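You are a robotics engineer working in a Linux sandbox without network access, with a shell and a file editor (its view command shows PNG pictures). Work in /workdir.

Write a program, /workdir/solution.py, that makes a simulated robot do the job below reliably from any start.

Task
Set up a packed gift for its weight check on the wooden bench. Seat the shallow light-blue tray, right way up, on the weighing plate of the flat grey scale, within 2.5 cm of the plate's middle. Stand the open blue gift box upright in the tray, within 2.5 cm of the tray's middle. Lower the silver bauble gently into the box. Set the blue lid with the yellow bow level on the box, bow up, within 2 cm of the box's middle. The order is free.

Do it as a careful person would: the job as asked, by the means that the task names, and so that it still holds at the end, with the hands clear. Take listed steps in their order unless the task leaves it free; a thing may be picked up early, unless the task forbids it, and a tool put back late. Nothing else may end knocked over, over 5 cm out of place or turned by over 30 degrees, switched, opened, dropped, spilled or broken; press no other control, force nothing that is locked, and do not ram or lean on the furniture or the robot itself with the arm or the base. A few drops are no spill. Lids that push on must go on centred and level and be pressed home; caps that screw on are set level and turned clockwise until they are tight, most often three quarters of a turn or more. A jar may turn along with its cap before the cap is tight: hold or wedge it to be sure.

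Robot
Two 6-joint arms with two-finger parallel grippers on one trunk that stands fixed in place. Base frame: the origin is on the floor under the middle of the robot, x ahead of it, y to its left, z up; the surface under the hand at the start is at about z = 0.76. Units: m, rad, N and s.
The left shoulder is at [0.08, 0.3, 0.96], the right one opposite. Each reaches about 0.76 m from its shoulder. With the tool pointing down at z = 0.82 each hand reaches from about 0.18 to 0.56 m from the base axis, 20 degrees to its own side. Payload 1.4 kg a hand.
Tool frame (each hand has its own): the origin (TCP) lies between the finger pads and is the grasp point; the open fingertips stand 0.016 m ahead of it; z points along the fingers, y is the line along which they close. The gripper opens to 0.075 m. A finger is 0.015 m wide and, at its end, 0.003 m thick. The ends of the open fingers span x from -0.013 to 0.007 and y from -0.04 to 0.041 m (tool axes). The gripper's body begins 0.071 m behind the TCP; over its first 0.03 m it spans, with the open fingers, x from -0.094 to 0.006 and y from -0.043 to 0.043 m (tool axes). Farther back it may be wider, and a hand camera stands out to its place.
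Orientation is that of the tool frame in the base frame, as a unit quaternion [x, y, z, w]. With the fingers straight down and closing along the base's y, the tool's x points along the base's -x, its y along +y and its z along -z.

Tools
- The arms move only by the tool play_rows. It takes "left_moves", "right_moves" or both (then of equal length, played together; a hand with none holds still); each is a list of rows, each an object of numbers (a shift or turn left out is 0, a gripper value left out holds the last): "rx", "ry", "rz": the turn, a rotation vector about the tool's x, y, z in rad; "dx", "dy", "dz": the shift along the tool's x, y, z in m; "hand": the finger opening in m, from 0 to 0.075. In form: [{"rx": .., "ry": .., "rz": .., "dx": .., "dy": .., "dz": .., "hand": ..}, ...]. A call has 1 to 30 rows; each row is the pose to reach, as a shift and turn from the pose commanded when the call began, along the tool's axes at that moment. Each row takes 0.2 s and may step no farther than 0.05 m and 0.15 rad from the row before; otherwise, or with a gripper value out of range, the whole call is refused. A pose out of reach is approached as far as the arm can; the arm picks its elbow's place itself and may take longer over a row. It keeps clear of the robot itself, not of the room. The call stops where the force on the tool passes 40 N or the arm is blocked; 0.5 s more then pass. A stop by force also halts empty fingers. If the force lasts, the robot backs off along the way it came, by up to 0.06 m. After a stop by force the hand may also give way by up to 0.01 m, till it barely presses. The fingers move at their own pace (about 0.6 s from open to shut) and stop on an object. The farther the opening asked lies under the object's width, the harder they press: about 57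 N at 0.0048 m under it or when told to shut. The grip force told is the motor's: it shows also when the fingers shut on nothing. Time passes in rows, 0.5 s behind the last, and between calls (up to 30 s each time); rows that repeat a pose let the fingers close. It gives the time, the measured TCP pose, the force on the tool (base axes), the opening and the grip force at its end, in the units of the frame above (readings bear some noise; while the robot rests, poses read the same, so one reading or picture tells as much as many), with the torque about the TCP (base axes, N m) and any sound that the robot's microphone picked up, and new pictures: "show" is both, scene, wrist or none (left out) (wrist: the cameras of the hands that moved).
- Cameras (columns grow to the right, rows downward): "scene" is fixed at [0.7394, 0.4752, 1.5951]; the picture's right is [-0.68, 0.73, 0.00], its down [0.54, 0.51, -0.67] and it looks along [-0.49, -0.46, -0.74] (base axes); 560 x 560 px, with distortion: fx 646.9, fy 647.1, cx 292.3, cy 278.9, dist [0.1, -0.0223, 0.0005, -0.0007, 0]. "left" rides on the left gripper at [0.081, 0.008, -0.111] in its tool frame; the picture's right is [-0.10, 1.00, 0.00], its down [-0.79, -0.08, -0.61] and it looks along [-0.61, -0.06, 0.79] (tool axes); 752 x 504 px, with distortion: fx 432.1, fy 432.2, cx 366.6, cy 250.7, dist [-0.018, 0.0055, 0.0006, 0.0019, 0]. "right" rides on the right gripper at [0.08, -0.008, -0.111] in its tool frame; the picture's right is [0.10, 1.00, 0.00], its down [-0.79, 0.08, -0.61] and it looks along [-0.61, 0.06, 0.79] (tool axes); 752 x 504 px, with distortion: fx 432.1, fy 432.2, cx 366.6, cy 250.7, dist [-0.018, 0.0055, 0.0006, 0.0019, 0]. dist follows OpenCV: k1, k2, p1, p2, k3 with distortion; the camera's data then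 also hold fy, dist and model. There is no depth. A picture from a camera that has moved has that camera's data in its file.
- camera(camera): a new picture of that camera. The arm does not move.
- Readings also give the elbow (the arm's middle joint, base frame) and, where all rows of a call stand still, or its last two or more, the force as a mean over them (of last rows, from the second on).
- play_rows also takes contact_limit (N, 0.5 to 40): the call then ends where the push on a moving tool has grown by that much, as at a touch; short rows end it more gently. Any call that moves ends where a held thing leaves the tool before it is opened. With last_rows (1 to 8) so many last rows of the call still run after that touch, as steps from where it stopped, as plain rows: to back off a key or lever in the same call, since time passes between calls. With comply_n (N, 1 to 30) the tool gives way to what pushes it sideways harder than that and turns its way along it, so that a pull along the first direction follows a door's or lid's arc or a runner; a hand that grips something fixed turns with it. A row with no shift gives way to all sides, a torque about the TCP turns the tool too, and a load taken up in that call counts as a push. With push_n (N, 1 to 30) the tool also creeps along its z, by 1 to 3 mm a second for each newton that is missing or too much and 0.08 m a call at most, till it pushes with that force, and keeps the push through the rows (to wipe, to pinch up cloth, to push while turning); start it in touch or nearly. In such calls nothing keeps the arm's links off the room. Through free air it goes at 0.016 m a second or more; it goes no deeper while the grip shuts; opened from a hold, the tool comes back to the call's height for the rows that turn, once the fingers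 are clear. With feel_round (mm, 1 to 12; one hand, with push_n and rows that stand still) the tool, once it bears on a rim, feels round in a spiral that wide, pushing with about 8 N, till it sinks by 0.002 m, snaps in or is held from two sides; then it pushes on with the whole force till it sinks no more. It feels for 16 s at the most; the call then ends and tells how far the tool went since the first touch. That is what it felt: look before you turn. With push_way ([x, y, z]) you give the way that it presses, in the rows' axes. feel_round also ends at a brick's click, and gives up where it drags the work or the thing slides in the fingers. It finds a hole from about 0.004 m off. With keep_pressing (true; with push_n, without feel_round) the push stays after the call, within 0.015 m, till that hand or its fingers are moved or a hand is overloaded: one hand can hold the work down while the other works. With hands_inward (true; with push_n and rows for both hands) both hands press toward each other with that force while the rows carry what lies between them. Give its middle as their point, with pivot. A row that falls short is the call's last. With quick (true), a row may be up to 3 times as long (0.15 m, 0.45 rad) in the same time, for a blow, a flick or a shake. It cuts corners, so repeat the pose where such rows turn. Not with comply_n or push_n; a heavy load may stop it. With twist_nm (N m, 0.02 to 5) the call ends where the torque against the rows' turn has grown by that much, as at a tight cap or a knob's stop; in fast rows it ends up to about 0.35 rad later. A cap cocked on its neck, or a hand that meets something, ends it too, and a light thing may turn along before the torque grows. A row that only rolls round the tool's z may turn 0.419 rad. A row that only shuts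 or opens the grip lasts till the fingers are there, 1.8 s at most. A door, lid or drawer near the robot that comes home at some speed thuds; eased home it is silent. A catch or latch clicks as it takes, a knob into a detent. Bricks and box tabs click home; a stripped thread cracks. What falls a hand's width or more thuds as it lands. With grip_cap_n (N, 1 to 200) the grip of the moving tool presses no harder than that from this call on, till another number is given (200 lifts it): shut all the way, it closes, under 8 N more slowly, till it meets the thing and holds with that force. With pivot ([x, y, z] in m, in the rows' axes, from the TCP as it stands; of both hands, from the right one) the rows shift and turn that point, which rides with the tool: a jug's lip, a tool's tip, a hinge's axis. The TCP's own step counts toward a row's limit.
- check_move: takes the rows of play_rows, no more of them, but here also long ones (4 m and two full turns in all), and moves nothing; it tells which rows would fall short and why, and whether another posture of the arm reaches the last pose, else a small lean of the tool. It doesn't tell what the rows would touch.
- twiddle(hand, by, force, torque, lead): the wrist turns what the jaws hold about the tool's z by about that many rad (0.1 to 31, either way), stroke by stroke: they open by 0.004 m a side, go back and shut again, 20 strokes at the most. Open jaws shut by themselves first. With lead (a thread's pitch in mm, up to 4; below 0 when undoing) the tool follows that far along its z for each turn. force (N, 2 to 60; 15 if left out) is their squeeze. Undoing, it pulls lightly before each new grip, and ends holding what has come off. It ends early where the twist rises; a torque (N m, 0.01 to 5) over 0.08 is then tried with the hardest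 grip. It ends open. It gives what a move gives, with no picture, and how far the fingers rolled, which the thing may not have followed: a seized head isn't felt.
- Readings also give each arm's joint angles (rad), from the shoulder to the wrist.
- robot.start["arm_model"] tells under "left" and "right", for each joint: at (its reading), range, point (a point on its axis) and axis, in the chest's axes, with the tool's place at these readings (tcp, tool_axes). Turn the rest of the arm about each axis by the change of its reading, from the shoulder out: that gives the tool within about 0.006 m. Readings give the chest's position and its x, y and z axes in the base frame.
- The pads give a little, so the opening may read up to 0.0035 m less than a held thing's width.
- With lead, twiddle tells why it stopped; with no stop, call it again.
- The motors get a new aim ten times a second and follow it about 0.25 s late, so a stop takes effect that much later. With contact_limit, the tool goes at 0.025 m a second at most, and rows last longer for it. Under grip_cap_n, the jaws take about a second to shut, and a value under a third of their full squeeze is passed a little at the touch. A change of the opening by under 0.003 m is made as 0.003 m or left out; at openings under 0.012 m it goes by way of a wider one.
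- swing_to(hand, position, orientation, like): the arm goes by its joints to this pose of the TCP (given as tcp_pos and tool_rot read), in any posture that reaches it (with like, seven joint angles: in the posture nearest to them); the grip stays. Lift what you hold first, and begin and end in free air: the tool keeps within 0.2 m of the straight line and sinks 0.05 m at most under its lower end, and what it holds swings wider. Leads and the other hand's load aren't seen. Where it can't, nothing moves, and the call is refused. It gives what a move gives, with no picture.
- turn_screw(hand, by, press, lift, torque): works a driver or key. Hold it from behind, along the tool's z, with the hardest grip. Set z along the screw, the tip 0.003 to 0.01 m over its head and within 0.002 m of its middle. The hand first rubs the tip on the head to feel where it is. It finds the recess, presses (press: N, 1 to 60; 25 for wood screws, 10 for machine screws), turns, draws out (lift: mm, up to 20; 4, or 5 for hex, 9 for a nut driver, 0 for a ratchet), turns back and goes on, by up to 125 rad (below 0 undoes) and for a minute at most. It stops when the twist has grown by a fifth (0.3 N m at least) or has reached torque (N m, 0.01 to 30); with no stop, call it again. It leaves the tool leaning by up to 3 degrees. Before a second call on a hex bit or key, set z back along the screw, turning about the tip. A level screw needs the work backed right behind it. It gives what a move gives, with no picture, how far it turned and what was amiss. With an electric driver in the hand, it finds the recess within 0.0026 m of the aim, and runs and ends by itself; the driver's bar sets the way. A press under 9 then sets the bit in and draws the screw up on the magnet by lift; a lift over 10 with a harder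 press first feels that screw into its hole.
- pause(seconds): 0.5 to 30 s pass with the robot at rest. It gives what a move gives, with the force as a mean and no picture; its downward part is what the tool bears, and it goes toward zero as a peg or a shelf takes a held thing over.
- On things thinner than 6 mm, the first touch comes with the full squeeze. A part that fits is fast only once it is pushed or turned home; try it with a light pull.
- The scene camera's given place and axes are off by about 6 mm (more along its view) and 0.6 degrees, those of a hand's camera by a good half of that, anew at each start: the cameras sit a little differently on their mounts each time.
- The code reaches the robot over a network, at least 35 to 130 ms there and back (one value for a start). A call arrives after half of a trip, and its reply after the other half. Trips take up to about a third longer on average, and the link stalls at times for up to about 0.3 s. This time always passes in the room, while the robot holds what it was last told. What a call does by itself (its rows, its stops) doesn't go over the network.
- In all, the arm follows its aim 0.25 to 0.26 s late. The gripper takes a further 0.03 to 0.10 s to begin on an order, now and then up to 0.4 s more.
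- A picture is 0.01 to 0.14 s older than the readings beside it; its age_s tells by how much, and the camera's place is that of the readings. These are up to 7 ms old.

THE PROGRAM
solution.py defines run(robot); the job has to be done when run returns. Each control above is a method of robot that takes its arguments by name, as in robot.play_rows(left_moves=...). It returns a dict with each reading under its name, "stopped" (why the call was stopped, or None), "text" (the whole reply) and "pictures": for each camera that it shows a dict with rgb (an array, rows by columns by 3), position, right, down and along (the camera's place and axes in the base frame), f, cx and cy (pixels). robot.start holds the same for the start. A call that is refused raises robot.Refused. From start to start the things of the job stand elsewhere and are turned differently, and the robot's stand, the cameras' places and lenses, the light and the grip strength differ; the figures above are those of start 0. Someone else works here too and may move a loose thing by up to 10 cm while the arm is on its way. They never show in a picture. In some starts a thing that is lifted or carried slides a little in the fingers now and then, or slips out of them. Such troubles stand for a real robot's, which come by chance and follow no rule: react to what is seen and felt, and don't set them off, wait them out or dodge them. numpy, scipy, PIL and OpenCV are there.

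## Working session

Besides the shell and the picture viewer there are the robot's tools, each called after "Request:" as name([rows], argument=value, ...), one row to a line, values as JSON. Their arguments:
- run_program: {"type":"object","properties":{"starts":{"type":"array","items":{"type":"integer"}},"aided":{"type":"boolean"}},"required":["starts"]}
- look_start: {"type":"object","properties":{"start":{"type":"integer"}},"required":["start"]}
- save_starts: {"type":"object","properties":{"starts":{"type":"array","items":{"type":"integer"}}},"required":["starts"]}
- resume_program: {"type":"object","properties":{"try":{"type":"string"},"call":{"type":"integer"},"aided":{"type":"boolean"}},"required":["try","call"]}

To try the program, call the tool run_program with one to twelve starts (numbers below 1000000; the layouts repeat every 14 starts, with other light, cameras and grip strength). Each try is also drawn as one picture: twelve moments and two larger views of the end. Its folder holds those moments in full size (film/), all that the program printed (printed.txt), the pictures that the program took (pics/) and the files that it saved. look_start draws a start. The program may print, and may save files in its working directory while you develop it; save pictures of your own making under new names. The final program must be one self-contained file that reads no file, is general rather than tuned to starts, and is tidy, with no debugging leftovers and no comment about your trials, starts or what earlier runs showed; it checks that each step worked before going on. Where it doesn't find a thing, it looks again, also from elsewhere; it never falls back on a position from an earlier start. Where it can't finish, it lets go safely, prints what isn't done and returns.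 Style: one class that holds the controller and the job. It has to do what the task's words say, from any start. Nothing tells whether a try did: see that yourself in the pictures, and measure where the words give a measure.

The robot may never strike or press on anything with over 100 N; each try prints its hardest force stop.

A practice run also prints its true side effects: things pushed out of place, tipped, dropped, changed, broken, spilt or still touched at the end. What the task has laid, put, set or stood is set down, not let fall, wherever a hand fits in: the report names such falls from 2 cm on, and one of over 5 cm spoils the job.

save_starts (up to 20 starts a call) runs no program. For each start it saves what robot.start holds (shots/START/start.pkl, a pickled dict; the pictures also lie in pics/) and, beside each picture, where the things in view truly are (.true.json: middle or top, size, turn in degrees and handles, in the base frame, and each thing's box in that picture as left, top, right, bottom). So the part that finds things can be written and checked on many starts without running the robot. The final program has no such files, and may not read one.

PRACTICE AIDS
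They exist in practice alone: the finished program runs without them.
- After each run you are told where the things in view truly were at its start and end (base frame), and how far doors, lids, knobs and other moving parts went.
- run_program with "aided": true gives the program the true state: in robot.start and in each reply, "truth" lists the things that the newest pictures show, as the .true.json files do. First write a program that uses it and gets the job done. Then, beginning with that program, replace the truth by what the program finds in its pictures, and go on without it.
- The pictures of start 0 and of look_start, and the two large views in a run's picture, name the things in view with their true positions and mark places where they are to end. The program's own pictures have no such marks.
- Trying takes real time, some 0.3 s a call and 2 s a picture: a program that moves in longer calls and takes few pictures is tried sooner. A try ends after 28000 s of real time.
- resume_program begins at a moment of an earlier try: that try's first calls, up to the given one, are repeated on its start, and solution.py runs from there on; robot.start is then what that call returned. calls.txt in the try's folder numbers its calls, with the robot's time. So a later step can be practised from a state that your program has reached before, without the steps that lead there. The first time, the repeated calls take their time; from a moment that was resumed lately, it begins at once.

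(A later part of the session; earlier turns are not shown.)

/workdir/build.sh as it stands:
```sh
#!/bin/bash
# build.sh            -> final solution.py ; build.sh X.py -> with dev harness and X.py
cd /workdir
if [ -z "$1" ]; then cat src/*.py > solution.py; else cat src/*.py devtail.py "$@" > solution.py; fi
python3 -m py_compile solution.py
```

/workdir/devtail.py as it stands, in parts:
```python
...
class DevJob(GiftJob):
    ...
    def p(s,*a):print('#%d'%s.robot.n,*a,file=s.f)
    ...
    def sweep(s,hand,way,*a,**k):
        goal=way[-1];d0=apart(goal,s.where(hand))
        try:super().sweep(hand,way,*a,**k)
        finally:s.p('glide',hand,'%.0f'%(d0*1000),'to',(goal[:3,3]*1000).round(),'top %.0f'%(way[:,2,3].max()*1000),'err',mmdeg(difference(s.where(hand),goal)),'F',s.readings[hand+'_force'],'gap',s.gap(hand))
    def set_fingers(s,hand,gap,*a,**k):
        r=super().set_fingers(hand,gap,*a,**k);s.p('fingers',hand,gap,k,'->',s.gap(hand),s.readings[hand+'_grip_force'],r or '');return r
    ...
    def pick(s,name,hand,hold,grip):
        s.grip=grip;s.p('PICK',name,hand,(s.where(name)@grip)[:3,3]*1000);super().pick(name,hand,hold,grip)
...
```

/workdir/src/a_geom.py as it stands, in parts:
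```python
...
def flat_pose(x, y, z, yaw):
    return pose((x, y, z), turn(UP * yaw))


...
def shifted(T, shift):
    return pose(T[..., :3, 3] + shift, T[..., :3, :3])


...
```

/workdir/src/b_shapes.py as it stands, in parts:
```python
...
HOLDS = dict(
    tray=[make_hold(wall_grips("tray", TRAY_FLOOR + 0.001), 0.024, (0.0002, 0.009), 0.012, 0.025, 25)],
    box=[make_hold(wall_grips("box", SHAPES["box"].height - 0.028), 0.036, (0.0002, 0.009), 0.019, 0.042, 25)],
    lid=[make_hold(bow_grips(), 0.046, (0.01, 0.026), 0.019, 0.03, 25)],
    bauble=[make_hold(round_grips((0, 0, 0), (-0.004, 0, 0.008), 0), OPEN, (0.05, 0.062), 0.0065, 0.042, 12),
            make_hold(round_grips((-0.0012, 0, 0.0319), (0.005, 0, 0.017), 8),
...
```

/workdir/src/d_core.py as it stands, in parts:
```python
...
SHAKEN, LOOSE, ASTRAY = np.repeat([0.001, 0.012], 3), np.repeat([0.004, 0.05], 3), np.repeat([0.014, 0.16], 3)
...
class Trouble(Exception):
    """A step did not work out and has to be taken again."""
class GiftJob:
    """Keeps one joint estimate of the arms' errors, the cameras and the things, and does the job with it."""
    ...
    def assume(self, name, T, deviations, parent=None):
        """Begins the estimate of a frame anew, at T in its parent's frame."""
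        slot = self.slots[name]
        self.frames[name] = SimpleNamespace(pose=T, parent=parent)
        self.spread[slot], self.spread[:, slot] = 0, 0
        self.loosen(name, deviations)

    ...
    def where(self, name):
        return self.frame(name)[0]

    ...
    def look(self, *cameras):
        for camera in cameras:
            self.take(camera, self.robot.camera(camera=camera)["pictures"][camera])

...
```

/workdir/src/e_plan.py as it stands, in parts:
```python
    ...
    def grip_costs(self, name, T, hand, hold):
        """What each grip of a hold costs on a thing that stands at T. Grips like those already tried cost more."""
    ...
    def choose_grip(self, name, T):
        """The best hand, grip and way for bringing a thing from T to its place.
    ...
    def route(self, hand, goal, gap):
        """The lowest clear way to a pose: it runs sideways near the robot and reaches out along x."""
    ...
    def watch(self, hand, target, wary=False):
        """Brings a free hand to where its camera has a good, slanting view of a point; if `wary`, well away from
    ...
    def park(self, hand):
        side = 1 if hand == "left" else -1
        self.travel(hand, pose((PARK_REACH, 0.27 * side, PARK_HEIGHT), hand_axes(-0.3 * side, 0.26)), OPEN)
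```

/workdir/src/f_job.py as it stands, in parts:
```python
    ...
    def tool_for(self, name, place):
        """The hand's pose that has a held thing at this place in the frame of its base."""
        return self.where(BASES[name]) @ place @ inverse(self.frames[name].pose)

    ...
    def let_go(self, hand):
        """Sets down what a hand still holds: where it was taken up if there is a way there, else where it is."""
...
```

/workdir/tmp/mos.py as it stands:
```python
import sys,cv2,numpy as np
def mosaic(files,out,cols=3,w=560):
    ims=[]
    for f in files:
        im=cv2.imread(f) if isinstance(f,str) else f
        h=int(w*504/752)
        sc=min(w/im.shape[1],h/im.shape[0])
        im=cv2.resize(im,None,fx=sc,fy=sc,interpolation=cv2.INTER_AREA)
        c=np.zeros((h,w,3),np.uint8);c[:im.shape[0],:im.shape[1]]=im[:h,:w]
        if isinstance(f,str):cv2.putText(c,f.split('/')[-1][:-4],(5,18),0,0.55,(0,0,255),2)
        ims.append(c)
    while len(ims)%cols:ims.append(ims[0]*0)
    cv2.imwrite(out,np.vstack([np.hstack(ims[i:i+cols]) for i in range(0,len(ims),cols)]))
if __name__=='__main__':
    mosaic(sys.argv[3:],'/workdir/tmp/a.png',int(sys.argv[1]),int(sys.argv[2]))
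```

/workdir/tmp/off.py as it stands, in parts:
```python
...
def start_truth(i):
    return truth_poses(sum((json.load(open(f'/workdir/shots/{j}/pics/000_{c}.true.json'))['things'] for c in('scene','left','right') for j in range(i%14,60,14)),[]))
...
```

```bash
cd /workdir && cat > tmp/t61.py <<'E'
import glob,re,numpy as np
for f in sorted(glob.glob('runs/0[23]*/dev.txt')):
    if not 21<=int(f[5:8])<=33:continue
    out=[];cur=None
    for l in open(f):
        m=re.search(r'PICK (\w+) (\w+)',l)
        if m:cur=[m[1],None,[],'' ,0];out.append(cur)
        m=re.search(r"fingers \w+ 0.0 \{'grip_cap_n': (\d+)\} -> ([\d.]+) ([\d.]+)",l)
        if m and cur:cur[1]=(float(m[2]),float(m[3]))
        m=re.search(r'in hand \[(.*)\]',l)
        if m and cur:cur[2].append(np.array(m[1].split(),float))
        if 'left the tool' in l and cur:cur[3]='OUT'
    s=''
    for n,g,h,o,_ in out:
        if g is None:continue
        j=''
        if len(h)>1:
            d=np.diff(h,axis=0)[:2];j='%.0fmm/%.0f°'%(np.linalg.norm(d[:,:3],axis=1).max(),np.linalg.norm(d[:,3:],axis=1).max())
        s+=' | %s %s%.0fN %s%s'%(n,'cap ' if n=='bauble' and g[0]<0.03 else '',g[1],j,o)
    print(f[5:-8],s)
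E
python3 tmp/t61.py
```

```text
021_start0 
021_start1 
021_start10 
021_start13 
021_start4 
021_start7 
022_start2 
023_start0 
023_start1 
023_start17 
023_start19 
023_start20 
023_start21 
024_start14 
024_start16 
024_start22 
024_start25 
024_start26 
024_start34 
027_start14  | tray 57N 2mm/1° | box 24N 1mm/0° | bauble 11N 0mm/0° | lid 21N 2mm/5°
027_start18  | tray 54N 3mm/1° | box 28N 2mm/2° | bauble cap 15N 1mm/0° | lid 21N 2mm/0°
027_start25  | tray 35N  | tray 28N  | tray 47N 3mm/2° | box 27N 1mm/0° | bauble 9N 1mm/0° | lid 24N 1mm/1°
027_start26  | tray 53N OUT | tray 53N 4mm/1° | box 28N 1mm/0° | bauble 10N 0mm/0° | lid 25N 1mm/0°
027_start35  | tray 23N 1mm/0° | box 24N 1mm/1° | bauble 11N 3mm/0° | lid 21N  | lid 21N 1mm/2°
027_start48  | tray 54N 3mm/1° | box 28N 1mm/0° | bauble 11N 0mm/0° | lid 27N  | lid 26N  | lid 25N  | lid 21N  | lid 26N 0mm/0°
028_start23  | tray 54N 1mm/0° | box 28N 4mm/0° | bauble cap 14N 1mm/0° | lid 21N 1mm/0°
028_start24  | tray 26N 1mm/0° | box 26N 1mm/0° | bauble cap 14N 1mm/0° | bauble 10N 1mm/0° | lid 25N 1mm/1°
028_start33  | tray 53N 1mm/0° | box 28N 1mm/0° | bauble cap 14N 0mm/0° | lid 26N 2mm/0° | lid 25N 0mm/0°
028_start34  | tray 54N 1mm/1° | box 28N 2mm/0° | bauble 11N 1mm/0° | lid 21N  | lid 21N 1mm/1°
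028_start39  | tray 27N  | tray 52N OUT | tray 30N 1mm/1° | box 26N 1mm/1° | bauble 9N 2mm/0° | lid 24N  | lid 24N 
028_start49  | tray 56N 1mm/0° | box 24N 5mm/1° | bauble 10N 0mm/0° | lid 21N  | lid 21N 1mm/4°
029_start33  | lid 26N 2mm/0° | lid 25N 2mm/0° | lid 27N 2mm/0° | lid 21N 2mm/2° | lid 25N 2mm/2° | lid 26N 1mm/0°
030_start33  | lid 26N 0mm/0°
031_start33  | lid 25N 3mm/1°
032_start101  | tray 58N OUT | tray 58N 1mm/0° | box 25N 1mm/0° | bauble 12N 0mm/0° | lid 22N 1mm/1°
032_start102  | tray 54N 2mm/0° | box 28N 2mm/1° | bauble cap 14N 1mm/0° | lid 26N 2mm/0°
032_start103  | tray 53N 3mm/1° | box 28N 4mm/1° | bauble cap 14N 1mm/0° | lid 26N 0mm/0°
032_start107  | tray 54N 3mm/1° | box 28N 5mm/2° | bauble 10N 0mm/0° | lid 21N 2mm/0°
032_start108  | tray 45N OUT | tray 26N  | tray 34N  | tray 26N  | tray 52N OUT | tray 34N 2mm/0° | box 26N 5mm/3° | bauble cap 14N 1mm/0° | lid 23N 4mm/1°
032_start109  | tray 34N  | tray 28N  | tray 47N 1mm/0° | box 27N 1mm/0° | bauble 10N 1mm/0° | lid 25N  | lid 24N 3mm/0°
032_start111  | tray 57N 1mm/1° | box 24N 5mm/1° | bauble 10N 0mm/0° | lid 22N  | lid 22N 2mm/0°
033_start112  | tray 43N 0mm/0° | box 24N 4mm/1° | bauble 10N 0mm/0° | lid 22N 0mm/0°
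033_start113  | tray 48N 2mm/0° | box 26N 1mm/1° | bauble 11N 0mm/0° | lid 23N 3mm/2°
033_start114  | tray 36N 0mm/0° | box 28N 1mm/1° | bauble 11N 1mm/0° | lid 21N 1mm/0°
033_start115  | tray 58N 1mm/0° | box 25N 2mm/0° | bauble cap 15N 1mm/0° | lid 22N 2mm/2°
033_start118  | tray 27N 3mm/2° | box 28N 4mm/1° | bauble 10N 0mm/0° | lid 26N 1mm/3°
033_start119  | tray 23N OUT | tray 23N 2mm/2° | tray 56N 3mm/1° | box 24N 7mm/0° | bauble 10N 0mm/0° | lid 21N  | lid 21N OUT | lid 21N 1mm/2°
033_start120  | tray 57N 2mm/1° | box 24N 3mm/1° | bauble 10N 0mm/0° | lid 22N 3mm/4°
033_start124  | tray 54N 3mm/1° | box 28N 1mm/0° | bauble 11N 1mm/0° | lid 26N 0mm/0°
```

```bash
cd /workdir && python3 - <<'E'
import sys;sys.argv=['x']
exec(open('/workdir/tmp/off.py').read())
for i in range(14):
    t=start_truth(i);print(i,{n:(T[:2,3]*1000).round().astype(int).tolist() for n,T in t.items()})
E
cat > exp6.py <<'E'

SCEN={(661,183):(0.376,0.587),(589,160):(0.285,0.56),(711,164):(0.755,0.19),(612,198):(0.535,0.335),(571,139):(0.55,0.103),
      (527,162):(0.49,0.50),(630,174):0.35,(603,158):0.45}
_bring=GiftJob.bring
def bring(s,name):
    if name!='bauble' or name in s.handled:return _bring(s,name)
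    b=[t for t in s.robot.start['truth'] if t['name']=='round bauble'] or [t for t in s.robot.truth if t['name']=='round bauble']
    key=min(SCEN,key=lambda k:np.hypot(k[0]-b[0]['centre'][0]*1000,k[1]-b[0]['centre'][1]*1000));sc=SCEN[key];s.p('SCENARIO',key,sc)
    old=s.where(name);free=s.free.copy()
    if isinstance(sc,float):
        plan=s.choose_grip(name,old);hand=plan.hand;s.pick(name,hand,plan.hold,plan.grip)
        way=s.route(hand,s.tool_for(name,plan.way.poses[0]),0.0);k=max(2,int(len(way)*sc))
        s.sweep(hand,way[:k]);s.set_fingers(hand,0.075,3);s.p('DROPPED');s.set_fingers(hand,0.0,5)
        raise Trouble('dev drop')
    hand,hold='left',HOLDS[name][0];T=flat_pose(*sc,0.79,0)
    if sc[1]>0.4:s.watch(hand,T[:3,3],True);s.look(hand);s.park(hand)
    c=s.grip_costs(name,old,hand,hold);s.pick(name,hand,hold,hold.poses[c.argmin()])
    s.attempts.clear();c=s.grip_costs(name,T,hand,hold);s.p('place cost',c.min())
    G=T@hold.poses[c.argmin()];s.put_aside_at=shifted(G,T[:3,3]-(G@s.frames[name].pose)[:3,3]);s.let_go(hand);s.park(hand)
    s.assume(name,old,2*LOOSE);s.vouched.discard(name);s.free=free
    raise Trouble('dev moved')
DevJob.bring=bring
E
./build.sh exp6.py; echo ok
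```

```text
0 {'tray': [324, 339], 'box': [377, -181], 'bauble': [589, 160], 'lid': [291, 76], 'scale': [540, 30]}
1 {'tray': [428, 383], 'box': [388, -212], 'bauble': [612, 198], 'lid': [358, 83], 'scale': [590, 30]}
2 {'tray': [391, 268], 'box': [400, -258], 'bauble': [571, 139], 'lid': [282, -24], 'scale': [540, -20]}
3 {'tray': [329, 240], 'box': [453, -264], 'bauble': [630, 174], 'lid': [380, -12], 'scale': [590, -20]}
4 {'tray': [504, 295], 'box': [556, -221], 'bauble': [711, 164], 'lid': [421, 87], 'scale': [640, -20]}
5 {'tray': [377, 213], 'box': [511, -213], 'bauble': [661, 183], 'lid': [418, 32], 'scale': [640, 30]}
6 {'tray': [348, 265], 'box': [443, -262], 'bauble': [527, 162], 'lid': [367, -65], 'scale': [590, 30]}
7 {'tray': [363, 233], 'box': [537, -223], 'bauble': [696, 167], 'lid': [351, 30], 'scale': [590, 30]}
8 {'tray': [320, 302], 'box': [455, -180], 'bauble': [611, 193], 'lid': [279, 29], 'scale': [540, 30]}
9 {'tray': [472, 357], 'box': [466, -253], 'bauble': [700, 204], 'lid': [389, -4], 'scale': [640, 30]}
10 {'tray': [436, 245], 'box': [546, -282], 'bauble': [709, 174], 'lid': [406, -44], 'scale': [640, -20]}
11 {'tray': [272, 182], 'box': [612, -202], 'bauble': [598, 136], 'lid': [310, -51], 'scale': [540, -20]}
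12 {'tray': [308, 210], 'box': [468, -207], 'bauble': [612, 155], 'lid': [293, -100], 'scale': [540, -20]}
13 {'tray': [351, 275], 'box': [484, -208], 'bauble': [709, 199], 'lid': [371, 34], 'scale': [590, 30]}
ok
```

Request:
run_program(starts=[5,0,4,1,2,6,3,12], aided=true)

```text
start 5: the program ran to its end; ended at 756 s after 271 calls; force stops 0; side effects: none; picture: runs/040_start5/film.png
truly, at the start (base frame, m): weighing tray middle [0.377, 0.213, 0.766], turned -90.0 degrees; parcel scale pan top [0.658, 0.03, 0.778], turned -90.0 degrees; gift box middle [0.511, -0.213, 0.808], turned 80.0 degrees; weighing tray floor top [0.377, 0.213, 0.762], turned -90.0 degrees; round bauble middle [0.661, 0.183, 0.797], turned 105.0 degrees; gift box top [0.511, -0.213, 0.764], turned 80.0 degrees; box lid middle [0.418, 0.032, 0.786], turned 173.0 degrees; stock card middle [0.625, -0.4, 0.76], turned -87.0 degrees; tall glitter penguin middle [0.682, 0.401, 0.942], turned -98.0 degrees; parcel scale tare button middle [0.554, -0.025, 0.779], slid to -0.0 (shut 0.0, open 0.002); ink pad middle [0.75, -0.33, 0.768], turned -90.0 degrees; parcel scale middle [0.64, 0.03, 0.769], turned -90.0 degrees
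truly, at the end (base frame, m): weighing tray middle [0.661, 0.028, 0.784], turned -89.0 degrees; gift box middle [0.659, 0.024, 0.828], turned 91.0 degrees; box lid middle [0.659, 0.023, 0.877], turned -179.0 degrees; parcel scale tare button middle [0.554, -0.025, 0.779], slid to -0.0 (shut 0.0, open 0.002); stock card middle [0.625, -0.4, 0.76], turned -87.0 degrees; tall glitter penguin middle [0.682, 0.401, 0.942], turned -98.0 degrees
truly, parts that move: parcel scale tare button slides from 0 (shut) to 2 (open) mm: -0 at the start, -0 to -0 on the way, -0 at the end; top right bench drawer slides from 0 (shut) to 420 (open) mm: 0 at the start, 0 to 0 on the way, 0 at the end; middle right bench drawer slides from 0 (shut) to 420 (open) mm: 0 at the start, 0 to 0 on the way, 0 at the end; printer switch turns from 9 (shut) to -9 (open) degrees: 9 at the start, 9 to 9 on the way, 9 at the end; print key slides from 0 (shut) to 2 (open) mm: -0 at the start, -0 to -0 on the way, -0 at the end; turntable switch turns from 9 (shut) to -9 (open) degrees: 9 at the start, 9 to 9 on the way, 9 at the end; printer lid turns from 0 (shut) to 100 (open) degrees: -0 at the start, -0 to -0 on the way, -0 at the end; top left bench drawer slides from 0 (shut) to 420 (open) mm: 0 at the start, 0 to 0 on the way, 0 at the end
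Trouble: dev moved.
The gift is packed and stands on the scale.

start 0: the program ran to its end; ended at 634 s after 238 calls; force stops 0; side effects: none; picture: runs/040_start0/film.png
truly, at the start (base frame, m): weighing tray middle [0.324, 0.339, 0.766], turned -90.0 degrees; parcel scale pan top [0.558, 0.03, 0.778], turned -90.0 degrees; gift box middle [0.377, -0.181, 0.808], turned -80.0 degrees; weighing tray floor top [0.324, 0.339, 0.762], turned -90.0 degrees; round bauble middle [0.589, 0.16, 0.797], turned 177.0 degrees; gift box top [0.377, -0.181, 0.764], turned -80.0 degrees; box lid middle [0.291, 0.076, 0.786], turned -81.0 degrees; stock card middle [0.525, -0.4, 0.76], turned -87.0 degrees; tall glitter penguin middle [0.582, 0.401, 0.942], turned -98.0 degrees; ink pad middle [0.65, -0.33, 0.768], turned -90.0 degrees; parcel scale tare button middle [0.454, -0.025, 0.779], slid to -0.0 (shut 0.0, open 0.002); parcel scale middle [0.54, 0.03, 0.769], turned -90.0 degrees
truly, at the end (base frame, m): weighing tray middle [0.552, 0.029, 0.784], turned -90.0 degrees; gift box middle [0.554, 0.015, 0.828], turned -90.0 degrees; box lid middle [0.553, 0.015, 0.877], turned 0.0 degrees; tall glitter penguin middle [0.582, 0.401, 0.942], turned -98.0 degrees; stock card middle [0.525, -0.4, 0.76], turned -87.0 degrees; parcel scale tare button middle [0.454, -0.025, 0.779], slid to -0.0 (shut 0.0, open 0.002); parcel scale middle [0.54, 0.03, 0.769], turned -90.0 degrees; top right bench drawer middle [0.47, 0.17, 0.629], slid to 0.0 (shut 0.0, open 0.42); ink pad middle [0.65, -0.33, 0.768], turned -90.0 degrees
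truly, parts that move: parcel scale tare button slides from 0 (shut) to 2 (open) mm: -0 at the start, -0 to -0 on the way, -0 at the end; top right bench drawer slides from 0 (shut) to 420 (open) mm: 0 at the start, 0 to 0 on the way, 0 at the end; middle right bench drawer slides from 0 (shut) to 420 (open) mm: 0 at the start, 0 to 0 on the way, 0 at the end; printer switch turns from 9 (shut) to -9 (open) degrees: 9 at the start, 9 to 9 on the way, 9 at the end; left cupboard door turns from 0 (shut) to 100 (open) degrees: 0 at the start, 0 to 0 on the way, 0 at the end; print key slides from 0 (shut) to 2 (open) mm: -0 at the start, -0 to -0 on the way, -0 at the end; turntable switch turns from 9 (shut) to -9 (open) degrees: 9 at the start, 9 to 9 on the way, 9 at the end; top left bench drawer slides from 0 (shut) to 420 (open) mm: 0 at the start, 0 to 0 on the way, 0 at the end
Trouble: dev moved.
The gift is packed and stands on the scale.

start 4: the program ran to its end; ended at 941 s after 238 calls; force stops 0; side effects: penguin tall was pushed out of place; picture: runs/040_start4/film.png
truly, at the start (base frame, m): weighing tray middle [0.504, 0.295, 0.766], turned -90.0 degrees; parcel scale pan top [0.658, -0.02, 0.778], turned -90.0 degrees; gift box middle [0.556, -0.221, 0.808], turned 19.0 degrees; weighing tray floor top [0.504, 0.295, 0.762], turned -90.0 degrees; round bauble middle [0.711, 0.164, 0.797], turned 55.0 degrees; gift box top [0.556, -0.221, 0.764], turned 19.0 degrees; box lid middle [0.421, 0.087, 0.786], turned -3.0 degrees; parcel scale tare button middle [0.554, -0.075, 0.779], slid to -0.0 (shut 0.0, open 0.002); tall glitter penguin middle [0.682, 0.351, 0.942], turned -98.0 degrees; stock card middle [0.625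, -0.45, 0.76], turned -87.0 degrees; small glitter penguin middle [0.441, 0.63, 0.886], turned -90.0 degrees; ink pad middle [0.75, -0.38, 0.768], turned -90.0 degrees; parcel scale middle [0.64, -0.02, 0.769], turned -90.0 degrees
truly, at the end (base frame, m): weighing tray middle [0.656, -0.018, 0.784], turned -90.0 degrees; gift box middle [0.656, -0.019, 0.828], turned 0.0 degrees; round bauble middle [0.744, 0.19, 0.797], turned 55.0 degrees; box lid middle [0.421, 0.087, 0.786], turned -3.0 degrees; tall glitter penguin middle [0.649, 0.339, 0.942], turned -143.0 degrees; parcel scale tare button middle [0.554, -0.075, 0.779], slid to -0.0 (shut 0.0, open 0.002); small glitter penguin middle [0.441, 0.63, 0.886], turned -90.0 degrees
truly, parts that move: parcel scale tare button slides from 0 (shut) to 2 (open) mm: -0 at the start, -0 to -0 on the way, -0 at the end; top right bench drawer slides from 0 (shut) to 420 (open) mm: 0 at the start, 0 to 0 on the way, 0 at the end; second left bench drawer slides from 0 (shut) to 420 (open) mm: 0 at the start, 0 to 0 on the way, 0 at the end; middle right bench drawer slides from 0 (shut) to 420 (open) mm: 0 at the start, 0 to 0 on the way, 0 at the end; printer switch turns from 9 (shut) to -9 (open) degrees: 9 at the start, 9 to 9 on the way, 9 at the end; print key slides from 0 (shut) to 2 (open) mm: -0 at the start, -0 to -0 on the way, -0 at the end; turntable switch turns from 9 (shut) to -9 (open) degrees: 9 at the start, 9 to 9 on the way, 9 at the end; printer lid turns from 0 (shut) to 100 (open) degrees: -0 at the start, -0 to -0 on the way, -0 at the end
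Trouble: dev moved.
Trouble: no hand can bring the bauble to its place.
Trouble: no hand can bring the bauble to its place.
Trouble: no hand can bring the bauble to its place.
Trouble: no hand can bring the bauble to its place.
Trouble: no hand can bring the bauble to its place.
Trouble: no hand can bring the bauble to its place.
Trouble: no hand can bring the bauble to its place.
Trouble: no hand can bring the bauble to its place.
Trouble: no hand can bring the bauble to its place.
Trouble: no hand can bring the bauble to its place.
Trouble: no hand can bring the bauble to its place.
Trouble: no hand can bring the bauble to its place.
Trouble: no hand can bring the bauble to its place.
Trouble: no hand can bring the bauble to its place.
Trouble: no hand can bring the bauble to its place.
Trouble: no hand can bring the bauble to its place.
Trouble: no hand can bring the bauble to its place.
Not in place: bauble, lid.

start 1: the program ran to its end; ended at 524 s after 206 calls; force stops 0; side effects: none; picture: runs/040_start1/film.png
truly, at the start (base frame, m): weighing tray middle [0.428, 0.383, 0.766], turned -90.0 degrees; parcel scale pan top [0.608, 0.03, 0.778], turned -90.0 degrees; gift box middle [0.388, -0.212, 0.808], turned -9.0 degrees; weighing tray floor top [0.428, 0.383, 0.762], turned -90.0 degrees; round bauble middle [0.612, 0.198, 0.797], turned -94.0 degrees; gift box top [0.388, -0.212, 0.764], turned -9.0 degrees; box lid middle [0.358, 0.083, 0.786], turned -130.0 degrees; stock card middle [0.575, -0.4, 0.76], turned -87.0 degrees; tall glitter penguin middle [0.632, 0.401, 0.942], turned -98.0 degrees; ink pad middle [0.7, -0.33, 0.768], turned -90.0 degrees; parcel scale tare button middle [0.504, -0.025, 0.779], slid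 to -0.0 (shut 0.0, open 0.002); parcel scale middle [0.59, 0.03, 0.769], turned -90.0 degrees
truly, at the end (base frame, m): weighing tray middle [0.608, 0.034, 0.784], turned -91.0 degrees; gift box middle [0.61, 0.035, 0.828], turned -1.0 degrees; box lid middle [0.611, 0.035, 0.877], turned 179.0 degrees; tall glitter penguin middle [0.633, 0.402, 0.942], turned -97.0 degrees; stock card middle [0.575, -0.4, 0.76], turned -87.0 degrees; top right bench drawer middle [0.52, 0.17, 0.629], slid to 0.0 (shut 0.0, open 0.42); parcel scale middle [0.59, 0.03, 0.769], turned -90.0 degrees
truly, parts that move: parcel scale tare button slides from 0 (shut) to 2 (open) mm: -0 at the start, -0 to -0 on the way, -0 at the end; top right bench drawer slides from 0 (shut) to 420 (open) mm: 0 at the start, 0 to 0 on the way, 0 at the end; middle right bench drawer slides from 0 (shut) to 420 (open) mm: 0 at the start, 0 to 0 on the way, 0 at the end; printer switch turns from 9 (shut) to -9 (open) degrees: 9 at the start, 9 to 9 on the way, 9 at the end; print key slides from 0 (shut) to 2 (open) mm: -0 at the start, -0 to -0 on the way, -0 at the end; left cupboard door turns from 0 (shut) to 100 (open) degrees: 0 at the start, 0 to 0 on the way, 0 at the end; turntable switch turns from 9 (shut) to -9 (open) degrees: 9 at the start, 9 to 9 on the way, 9 at the end; printer lid turns from 0 (shut) to 100 (open) degrees: -0 at the start, -0 to -0 on the way, -0 at the end
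Trouble: dev moved.
The gift is packed and stands on the scale.

start 2: the program ran to its end; ended at 479 s after 198 calls; force stops 0; side effects: none; picture: runs/040_start2/film.png
truly, at the start (base frame, m): weighing tray middle [0.391, 0.268, 0.766], turned -90.0 degrees; parcel scale pan top [0.558, -0.02, 0.778], turned -90.0 degrees; gift box middle [0.4, -0.258, 0.808], turned 16.0 degrees; weighing tray floor top [0.391, 0.268, 0.762], turned -90.0 degrees; round bauble middle [0.571, 0.139, 0.797], turned -27.0 degrees; gift box top [0.4, -0.258, 0.764], turned 16.0 degrees; box lid middle [0.282, -0.024, 0.786], turned 79.0 degrees; stock card middle [0.525, -0.45, 0.76], turned -87.0 degrees; parcel scale tare button middle [0.454, -0.075, 0.779], slid to -0.0 (shut 0.0, open 0.002); ink pad middle [0.65, -0.38, 0.768], turned -90.0 degrees; tall glitter penguin middle [0.582, 0.351, 0.942], turned -98.0 degrees; parcel scale middle [0.54, -0.02, 0.769], turned -90.0 degrees
truly, at the end (base frame, m): weighing tray middle [0.557, -0.015, 0.784], turned -90.0 degrees; gift box middle [0.559, -0.015, 0.828], turned 0.0 degrees; box lid middle [0.558, -0.015, 0.877], turned -1.0 degrees; tall glitter penguin middle [0.582, 0.351, 0.942], turned -98.0 degrees; parcel scale tare button middle [0.454, -0.075, 0.779], slid to -0.0 (shut 0.0, open 0.002); stock card middle [0.525, -0.45, 0.76], turned -87.0 degrees; top right bench drawer middle [0.47, 0.12, 0.629], slid to 0.0 (shut 0.0, open 0.42); parcel scale middle [0.54, -0.02, 0.769], turned -90.0 degrees; ink pad middle [0.65, -0.38, 0.768], turned -90.0 degrees
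truly, parts that move: parcel scale tare button slides from 0 (shut) to 2 (open) mm: -0 at the start, -0 to -0 on the way, -0 at the end; top right bench drawer slides from 0 (shut) to 420 (open) mm: 0 at the start, 0 to 0 on the way, 0 at the end; middle right bench drawer slides from 0 (shut) to 420 (open) mm: 0 at the start, 0 to 0 on the way, 0 at the end; printer switch turns from 9 (shut) to -9 (open) degrees: 9 at the start, 9 to 9 on the way, 9 at the end; print key slides from 0 (shut) to 2 (open) mm: -0 at the start, -0 to -0 on the way, -0 at the end; printer lid turns from 0 (shut) to 100 (open) degrees: -0 at the start, -0 to -0 on the way, -0 at the end; turntable switch turns from 9 (shut) to -9 (open) degrees: 9 at the start, 9 to 9 on the way, 9 at the end
Trouble: dev moved.
The gift is packed and stands on the scale.

start 6: the program ran to its end; ended at 646 s after 246 calls; force stops 0; side effects: none; picture: runs/040_start6/film.png
truly, at the start (base frame, m): weighing tray middle [0.348, 0.265, 0.766], turned -90.0 degrees; parcel scale pan top [0.608, 0.03, 0.778], turned -90.0 degrees; gift box middle [0.443, -0.262, 0.808], turned -68.0 degrees; weighing tray floor top [0.348, 0.265, 0.762], turned -90.0 degrees; round bauble middle [0.527, 0.162, 0.797], turned -180.0 degrees; gift box top [0.443, -0.262, 0.764], turned -68.0 degrees; box lid middle [0.367, -0.065, 0.786], turned -168.0 degrees; stock card middle [0.575, -0.4, 0.76], turned -87.0 degrees; tall glitter penguin middle [0.632, 0.401, 0.942], turned -98.0 degrees; ink pad middle [0.7, -0.33, 0.768], turned -90.0 degrees; parcel scale tare button middle [0.504, -0.025, 0.779], slid to -0.0 (shut 0.0, open 0.002); parcel scale middle [0.59, 0.03, 0.769], turned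 -90.0 degrees; rubber stamp middle [0.72, -0.445, 0.799], turned 0.0 degrees; small glitter penguin middle [0.391, 0.68, 0.886], turned -90.0 degrees; turntable switch middle [0.819, -0.33, 0.788], turned to 9.0 degrees (shut 9.0, open -9.0)
truly, at the end (base frame, m): weighing tray middle [0.611, 0.027, 0.784], turned -90.0 degrees; gift box middle [0.613, 0.015, 0.828], turned -90.0 degrees; box lid middle [0.614, 0.015, 0.877], turned 0.0 degrees; tall glitter penguin middle [0.632, 0.401, 0.942], turned -98.0 degrees; parcel scale tare button middle [0.504, -0.025, 0.779], slid to -0.0 (shut 0.0, open 0.002); stock card middle [0.575, -0.4, 0.76], turned -87.0 degrees; top right bench drawer middle [0.52, 0.17, 0.629], slid to 0.0 (shut 0.0, open 0.42); small glitter penguin middle [0.391, 0.68, 0.886], turned -90.0 degrees; parcel scale middle [0.59, 0.03, 0.769], turned -90.0 degrees
truly, parts that move: parcel scale tare button slides from 0 (shut) to 2 (open) mm: -0 at the start, -0 to -0 on the way, -0 at the end; turntable switch turns from 9 (shut) to -9 (open) degrees: 9 at the start, 9 to 9 on the way, 9 at the end; top right bench drawer slides from 0 (shut) to 420 (open) mm: 0 at the start, 0 to 0 on the way, 0 at the end; middle right bench drawer slides from 0 (shut) to 420 (open) mm: 0 at the start, 0 to 0 on the way, 0 at the end; printer switch turns from 9 (shut) to -9 (open) degrees: 9 at the start, 9 to 9 on the way, 9 at the end; print key slides from 0 (shut) to 2 (open) mm: -0 at the start, -0 to -0 on the way, -0 at the end; printer lid turns from 0 (shut) to 100 (open) degrees: -0 at the start, -0 to -0 on the way, -0 at the end
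Trouble: dev moved.
The gift is packed and stands on the scale.

start 3: the program ran to its end; ended at 708 s after 275 calls; force stops 0; side effects: none; picture: runs/040_start3/film.png
truly, at the start (base frame, m): weighing tray middle [0.329, 0.24, 0.766], turned -90.0 degrees; parcel scale pan top [0.608, -0.02, 0.778], turned -90.0 degrees; gift box middle [0.453, -0.264, 0.808], turned 80.0 degrees; weighing tray floor top [0.329, 0.24, 0.762], turned -90.0 degrees; round bauble middle [0.63, 0.174, 0.797], turned 3.0 degrees; gift box top [0.453, -0.264, 0.764], turned 80.0 degrees; box lid middle [0.38, -0.012, 0.786], turned -82.0 degrees; tall glitter penguin middle [0.632, 0.351, 0.942], turned -98.0 degrees; stock card middle [0.575, -0.45, 0.76], turned -87.0 degrees; parcel scale tare button middle [0.504, -0.075, 0.779], slid to -0.0 (shut 0.0, open 0.002); ink pad middle [0.7, -0.38, 0.768], turned -90.0 degrees; small glitter penguin middle [0.391, 0.63, 0.886], turned -90.0 degrees; parcel scale middle [0.59, -0.02, 0.769], turned -90.0 degrees; rubber stamp middle [0.72, -0.495, 0.799], turned 0.0 degrees
truly, at the end (base frame, m): weighing tray middle [0.601, -0.019, 0.784], turned -90.0 degrees; gift box middle [0.604, -0.014, 0.828], turned 90.0 degrees; box lid middle [0.604, -0.013, 0.877], turned -180.0 degrees; parcel scale tare button middle [0.504, -0.075, 0.779], slid to -0.0 (shut 0.0, open 0.002); tall glitter penguin middle [0.632, 0.351, 0.942], turned -98.0 degrees; small glitter penguin middle [0.391, 0.63, 0.886], turned -90.0 degrees; stock card middle [0.575, -0.45, 0.76], turned -87.0 degrees
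truly, parts that move: parcel scale tare button slides from 0 (shut) to 2 (open) mm: -0 at the start, -0 to -0 on the way, -0 at the end; top right bench drawer slides from 0 (shut) to 420 (open) mm: 0 at the start, 0 to 0 on the way, 0 at the end; middle right bench drawer slides from 0 (shut) to 420 (open) mm: 0 at the start, 0 to 0 on the way, 0 at the end; printer switch turns from 9 (shut) to -9 (open) degrees: 9 at the start, 9 to 9 on the way, 9 at the end; print key slides from 0 (shut) to 2 (open) mm: -0 at the start, -0 to -0 on the way, -0 at the end; turntable switch turns from 9 (shut) to -9 (open) degrees: 9 at the start, 9 to 9 on the way, 9 at the end; printer lid turns from 0 (shut) to 100 (open) degrees: -0 at the start, -0 to -0 on the way, -0 at the end; price checker switch turns from 9 (shut) to -9 (open) degrees: 9 at the start, 9 to 9 on the way, 9 at the end
Trouble: dev drop.
Trouble: the right hand does not come to the bauble.
The gift is packed and stands on the scale.

start 12: the program ran to its end; ended at 531 s after 213 calls; force stops 0; side effects: none; picture: runs/040_start12/film.png
truly, at the start (base frame, m): weighing tray middle [0.308, 0.21, 0.766], turned -90.0 degrees; parcel scale pan top [0.558, -0.02, 0.778], turned -90.0 degrees; gift box middle [0.468, -0.207, 0.808], turned 95.0 degrees; weighing tray floor top [0.308, 0.21, 0.762], turned -90.0 degrees; round bauble middle [0.612, 0.155, 0.797], turned -23.0 degrees; gift box top [0.468, -0.207, 0.764], turned 95.0 degrees; box lid middle [0.293, -0.1, 0.786], turned -85.0 degrees; stock card middle [0.525, -0.45, 0.76], turned -87.0 degrees; parcel scale tare button middle [0.454, -0.075, 0.779], slid to -0.0 (shut 0.0, open 0.002); ink pad middle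 [0.65, -0.38, 0.768], turned -90.0 degrees; tall glitter penguin middle [0.582, 0.351, 0.942], turned -98.0 degrees; parcel scale middle [0.54, -0.02, 0.769], turned -90.0 degrees
truly, at the end (base frame, m): weighing tray middle [0.555, -0.018, 0.784], turned -91.0 degrees; gift box middle [0.557, -0.014, 0.828], turned 89.0 degrees; box lid middle [0.557, -0.014, 0.877], turned 179.0 degrees; parcel scale tare button middle [0.454, -0.075, 0.779], slid to -0.0 (shut 0.0, open 0.002); tall glitter penguin middle [0.582, 0.351, 0.942], turned -98.0 degrees; stock card middle [0.525, -0.45, 0.76], turned -87.0 degrees; parcel scale middle [0.54, -0.02, 0.769], turned -90.0 degrees; top right bench drawer middle [0.47, 0.12, 0.629], slid to 0.0 (shut 0.0, open 0.42); ink pad middle [0.65, -0.38, 0.768], turned -90.0 degrees
truly, parts that move: parcel scale tare button slides from 0 (shut) to 2 (open) mm: -0 at the start, -0 to -0 on the way, -0 at the end; top right bench drawer slides from 0 (shut) to 420 (open) mm: 0 at the start, 0 to 0 on the way, 0 at the end; middle right bench drawer slides from 0 (shut) to 420 (open) mm: 0 at the start, 0 to 0 on the way, 0 at the end; printer switch turns from 9 (shut) to -9 (open) degrees: 9 at the start, 9 to 9 on the way, 9 at the end; print key slides from 0 (shut) to 2 (open) mm: -0 at the start, -0 to -0 on the way, -0 at the end; turntable switch turns from 9 (shut) to -9 (open) degrees: 9 at the start, 9 to 9 on the way, 9 at the end; printer lid turns from 0 (shut) to 100 (open) degrees: -0 at the start, -0 to -0 on the way, -0 at the end
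Trouble: dev drop.
The gift is packed and stands on the scale.
```

```bash
cd /workdir; for s in 5 0 4 1 2 6 3 12; do echo "== $s"; sed -n '/SCENARIO/,$p' runs/040_start$s/dev.txt | grep -E 'SCEN|place cost|PLAN (bau|none)|PICK bau|WAY|SAY|WATCH|seek bauble True|truth bauble.*est.*lean' | grep -v 'truth' | awk '!seen[substr($0,index($0,$2))]++' | cut -c1-130 | head -22; done
```

```text
== 5
#90 SCENARIO (661, 183) (0.376, 0.587)
#90 WATCH left [376. 587. 790.] True
#95 PICK bauble left [652.1 181.7 791.4]
#112 place cost 13.483887627897195
#121 SAY Trouble: dev moved.
#125 WATCH left [660.9 183.3 789.8] True
#130 WATCH right [ 709.3 -149.6  790. ] True
#133 WATCH right [ 588.6 -340.9  790. ] True
#136 WATCH left [675.8 603.  790. ] True
#136 WATCH left [620. 160. 760.] True
#139 WATCH left [400. 300. 760.] True
#141 WATCH left [380. 560. 760.] True
#144 seek bauble True [381.5 589.5 790. ] ['left']
#146 PLAN bauble left tilt 53>53 hd 90>-0 at [-9.  0.] seat [  0. -24.  16.] c21.40
#146 PICK bauble left [381.5 580.7 791.7]
#164 WAY tilt 53 hd -0 seat [  0. -24.  16.] c12.33
#187 WATCH left [677.1  28.4 814.3] True
#215 WAY tilt 55 hd 5 seat [-1. -1.  0.] c0.17
#218 WATCH right [653.1  27.1 850. ] False
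#271 SAY The gift is packed and stands on the scale.
== 0
#96 SCENARIO (589, 160) (0.285, 0.56)
#96 WATCH left [285. 560. 790.] True
#101 PICK bauble left [581.7 171.9 793.9]
#117 place cost 2.396913682250911
#127 SAY Trouble: dev moved.
#131 WATCH left [587.5 166.9 789.4] True
#133 WATCH left [464.7 103.1 808.4] True
#136 WATCH right [ 606.9 -126.8  790. ] True
#141 WATCH left [620. 160. 760.] True
#143 WATCH left [400. 300. 760.] True
#145 WATCH left [380. 560. 760.] True
#147 seek bauble True [292.8 564.6 790. ] ['left']
#149 PLAN bauble left tilt 49>41 hd 70>1 at [-8. -0.] seat [  0. -16.   0.] c5.89
#149 PICK bauble left [289.8 556.4 792.2]
#165 WAY tilt 45 hd 0 seat [  0. -24.   0.] c3.39
#189 WATCH left [569.6  24.6 814.3] True
#207 WAY tilt 37 hd 6 seat [-1. -1.  0.] c0.18
#211 WATCH right [544.9  25.9 850.2] False
#238 SAY The gift is packed and stands on the scale.
== 4
#109 SCENARIO (711, 164) (0.755, 0.19)
#109 PICK bauble left [709.3 157.3 792. ]
#126 place cost 19.10878102732121
#133 SAY Trouble: dev moved.
#136 PLAN none bauble [0.7 0.2] -0.054594362676865536
#139 PLAN none bauble [0.4 0.2] 0.0
#139 PLAN none bauble [0.4 0.3] 0.0
#139 SAY Trouble: no hand can bring the bauble to its place.
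#142 PLAN none bauble [0.7 0.2] -0.054594350638141775
#148 PLAN none bauble [0.7 0.2] -0.054594352785610735
#154 PLAN none bauble [0.7 0.2] -0.054594345231896255
#160 PLAN none bauble [0.7 0.2] -0.05459434986674596
#166 PLAN none bauble [0.7 0.2] -0.05459433672592024
#172 PLAN none bauble [0.7 0.2] -0.05459432157053923
#178 PLAN none bauble [0.7 0.2] -0.05459430871390095
#184 PLAN none bauble [0.7 0.2] -0.0545943036357231
#190 PLAN none bauble [0.7 0.2] -0.05459428996187047
#196 PLAN none bauble [0.7 0.2] -0.05459427528976911
#202 PLAN none bauble [0.7 0.2] -0.054594258422952444
#208 PLAN none bauble [0.7 0.2] -0.0545942374285059
#214 PLAN none bauble [0.7 0.2] -0.05459421747122977
#220 PLAN none bauble [0.7 0.2] -0.05459420231866647
== 1
#88 SCENARIO (612, 198) (0.535, 0.335)
#88 PICK bauble left [597.9 200.5 794.4]
#106 place cost 12.199750192478366
#114 SAY Trouble: dev moved.
#117 seek bauble True [480.7 295.2 789.9] ['left', 'right']
#117 PLAN bauble left tilt 45>41 hd 39>0 at [-8. -0.] seat [16.  0.  0.] c4.74
#117 PICK bauble left [474.2 289.9 792.7]
#133 WAY tilt 37 hd 0 seat [8. 0. 0.] c3.35
#157 WATCH left [605.1  28.7 815.1] True
#176 WAY tilt 53 hd 6 seat [1. 1. 0.] c0.12
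#180 WATCH left [596.3  30.9 850.6] False
#206 SAY The gift is packed and stands on the scale.
== 2
#88 SCENARIO (571, 139) (0.55, 0.103)
#88 PICK bauble left [565.4 143.2 792.4]
#104 place cost 11.613828722885383
#110 SAY Trouble: dev moved.
#113 PLAN bauble left tilt 37>37 hd -61>1 at [-8. -0.] seat [8. 0. 0.] c14.32
#113 PICK bauble left [550.1 116.  793.9]
#128 WAY tilt 37 hd 1 seat [16.  0.  0.] c3.19
#164 WAY tilt 41 hd 7 seat [1. 1. 0.] c0.16
#168 WATCH left [558.   -9.5 850.9] False
#198 SAY The gift is packed and stands on the scale.
== 6
#93 SCENARIO (527, 162) (0.49, 0.5)
#93 WATCH left [490. 500. 790.] True
#96 PICK bauble left [518.1 166.8 795.8]
#115 place cost 4.494755614388201
#124 SAY Trouble: dev moved.
#127 seek bauble True [490.5 501.6 790.1] ['scene', 'left']
#127 PLAN bauble left tilt 49>41 hd 71>-1 at [-8.  0.] seat [  0. -16.   0.] c8.87
#127 PICK bauble left [487.7 493.4 792.3]
#143 WAY tilt 41 hd -1 seat [  0. -16.   0.] c3.55
#165 PLAN none lid [ 0.4 -0.1] 11.920831089516719
#168 PLAN none lid [ 0.4 -0. ] 0.0
#168 PLAN none lid [ 0.3 -0.1] 0.0
#168 PLAN none lid [ 0.3 -0. ] 0.0
#168 PLAN none lid [ 0.4 -0.1] 0.0
#168 PLAN none lid [0.4 0. ] 0.0
#211 WAY tilt 49 hd 6 seat [-1. -1.  0.] c0.19
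#215 WATCH right [596.7  18.6 850.1] False
#246 SAY The gift is packed and stands on the scale.
== 3
#94 SCENARIO (630, 174) 0.35
#94 PLAN bauble(cap) left tilt 61>53 hd 30>-1 at [-7.  0.] seat [  0. -16.   0.] c10.16
#94 PICK bauble left [620.3 158.5 834.6]
#128 SAY Trouble: dev drop.
#135 PLAN bauble right tilt 57>41 hd 28>-1 at [-8.  0.] seat [  0. -16.   0.] c9.99
#135 PICK bauble right [589.4 156.3 791.1]
#169 SAY Trouble: the right hand does not come to the bauble.
#175 PLAN bauble right tilt 57>41 hd 28>-1 at [-8.  0.] seat [  0. -16.   0.] c10.44
#175 PICK bauble right [589.2 156.5 791.1]
#197 WAY tilt 41 hd -1 seat [  0. -24.   0.] c3.81
#224 WATCH right [622.1 -24.6 814.2] True
#244 WAY tilt 45 hd 4 seat [ 1. -1.  0.] c0.21
#248 WATCH left [598.2 -26.4 850.8] False
#275 SAY The gift is packed and stands on the scale.
== 12
#98 SCENARIO (603, 158) 0.45
#98 PLAN bauble left tilt 49>41 hd 20>-1 at [-8.  0.] seat [  0. -16.   0.] c6.84
#98 PICK bauble left [606.5 153.4 792.3]
#117 SAY Trouble: dev drop.
#124 PLAN bauble left tilt 33>37 hd -11>-1 at [-8.  0.] seat [ 0. -8.  0.] c4.75
#124 PICK bauble left [534.5 144.9 794.7]
#140 WAY tilt 33 hd -1 seat [0. 0. 0.] c3.24
#179 WAY tilt 37 hd 5 seat [ 1. -1.  0.] c0.21
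#183 WATCH left [552.  -22.7 850.7] False
#213 SAY The gift is packed and stands on the scale.
```

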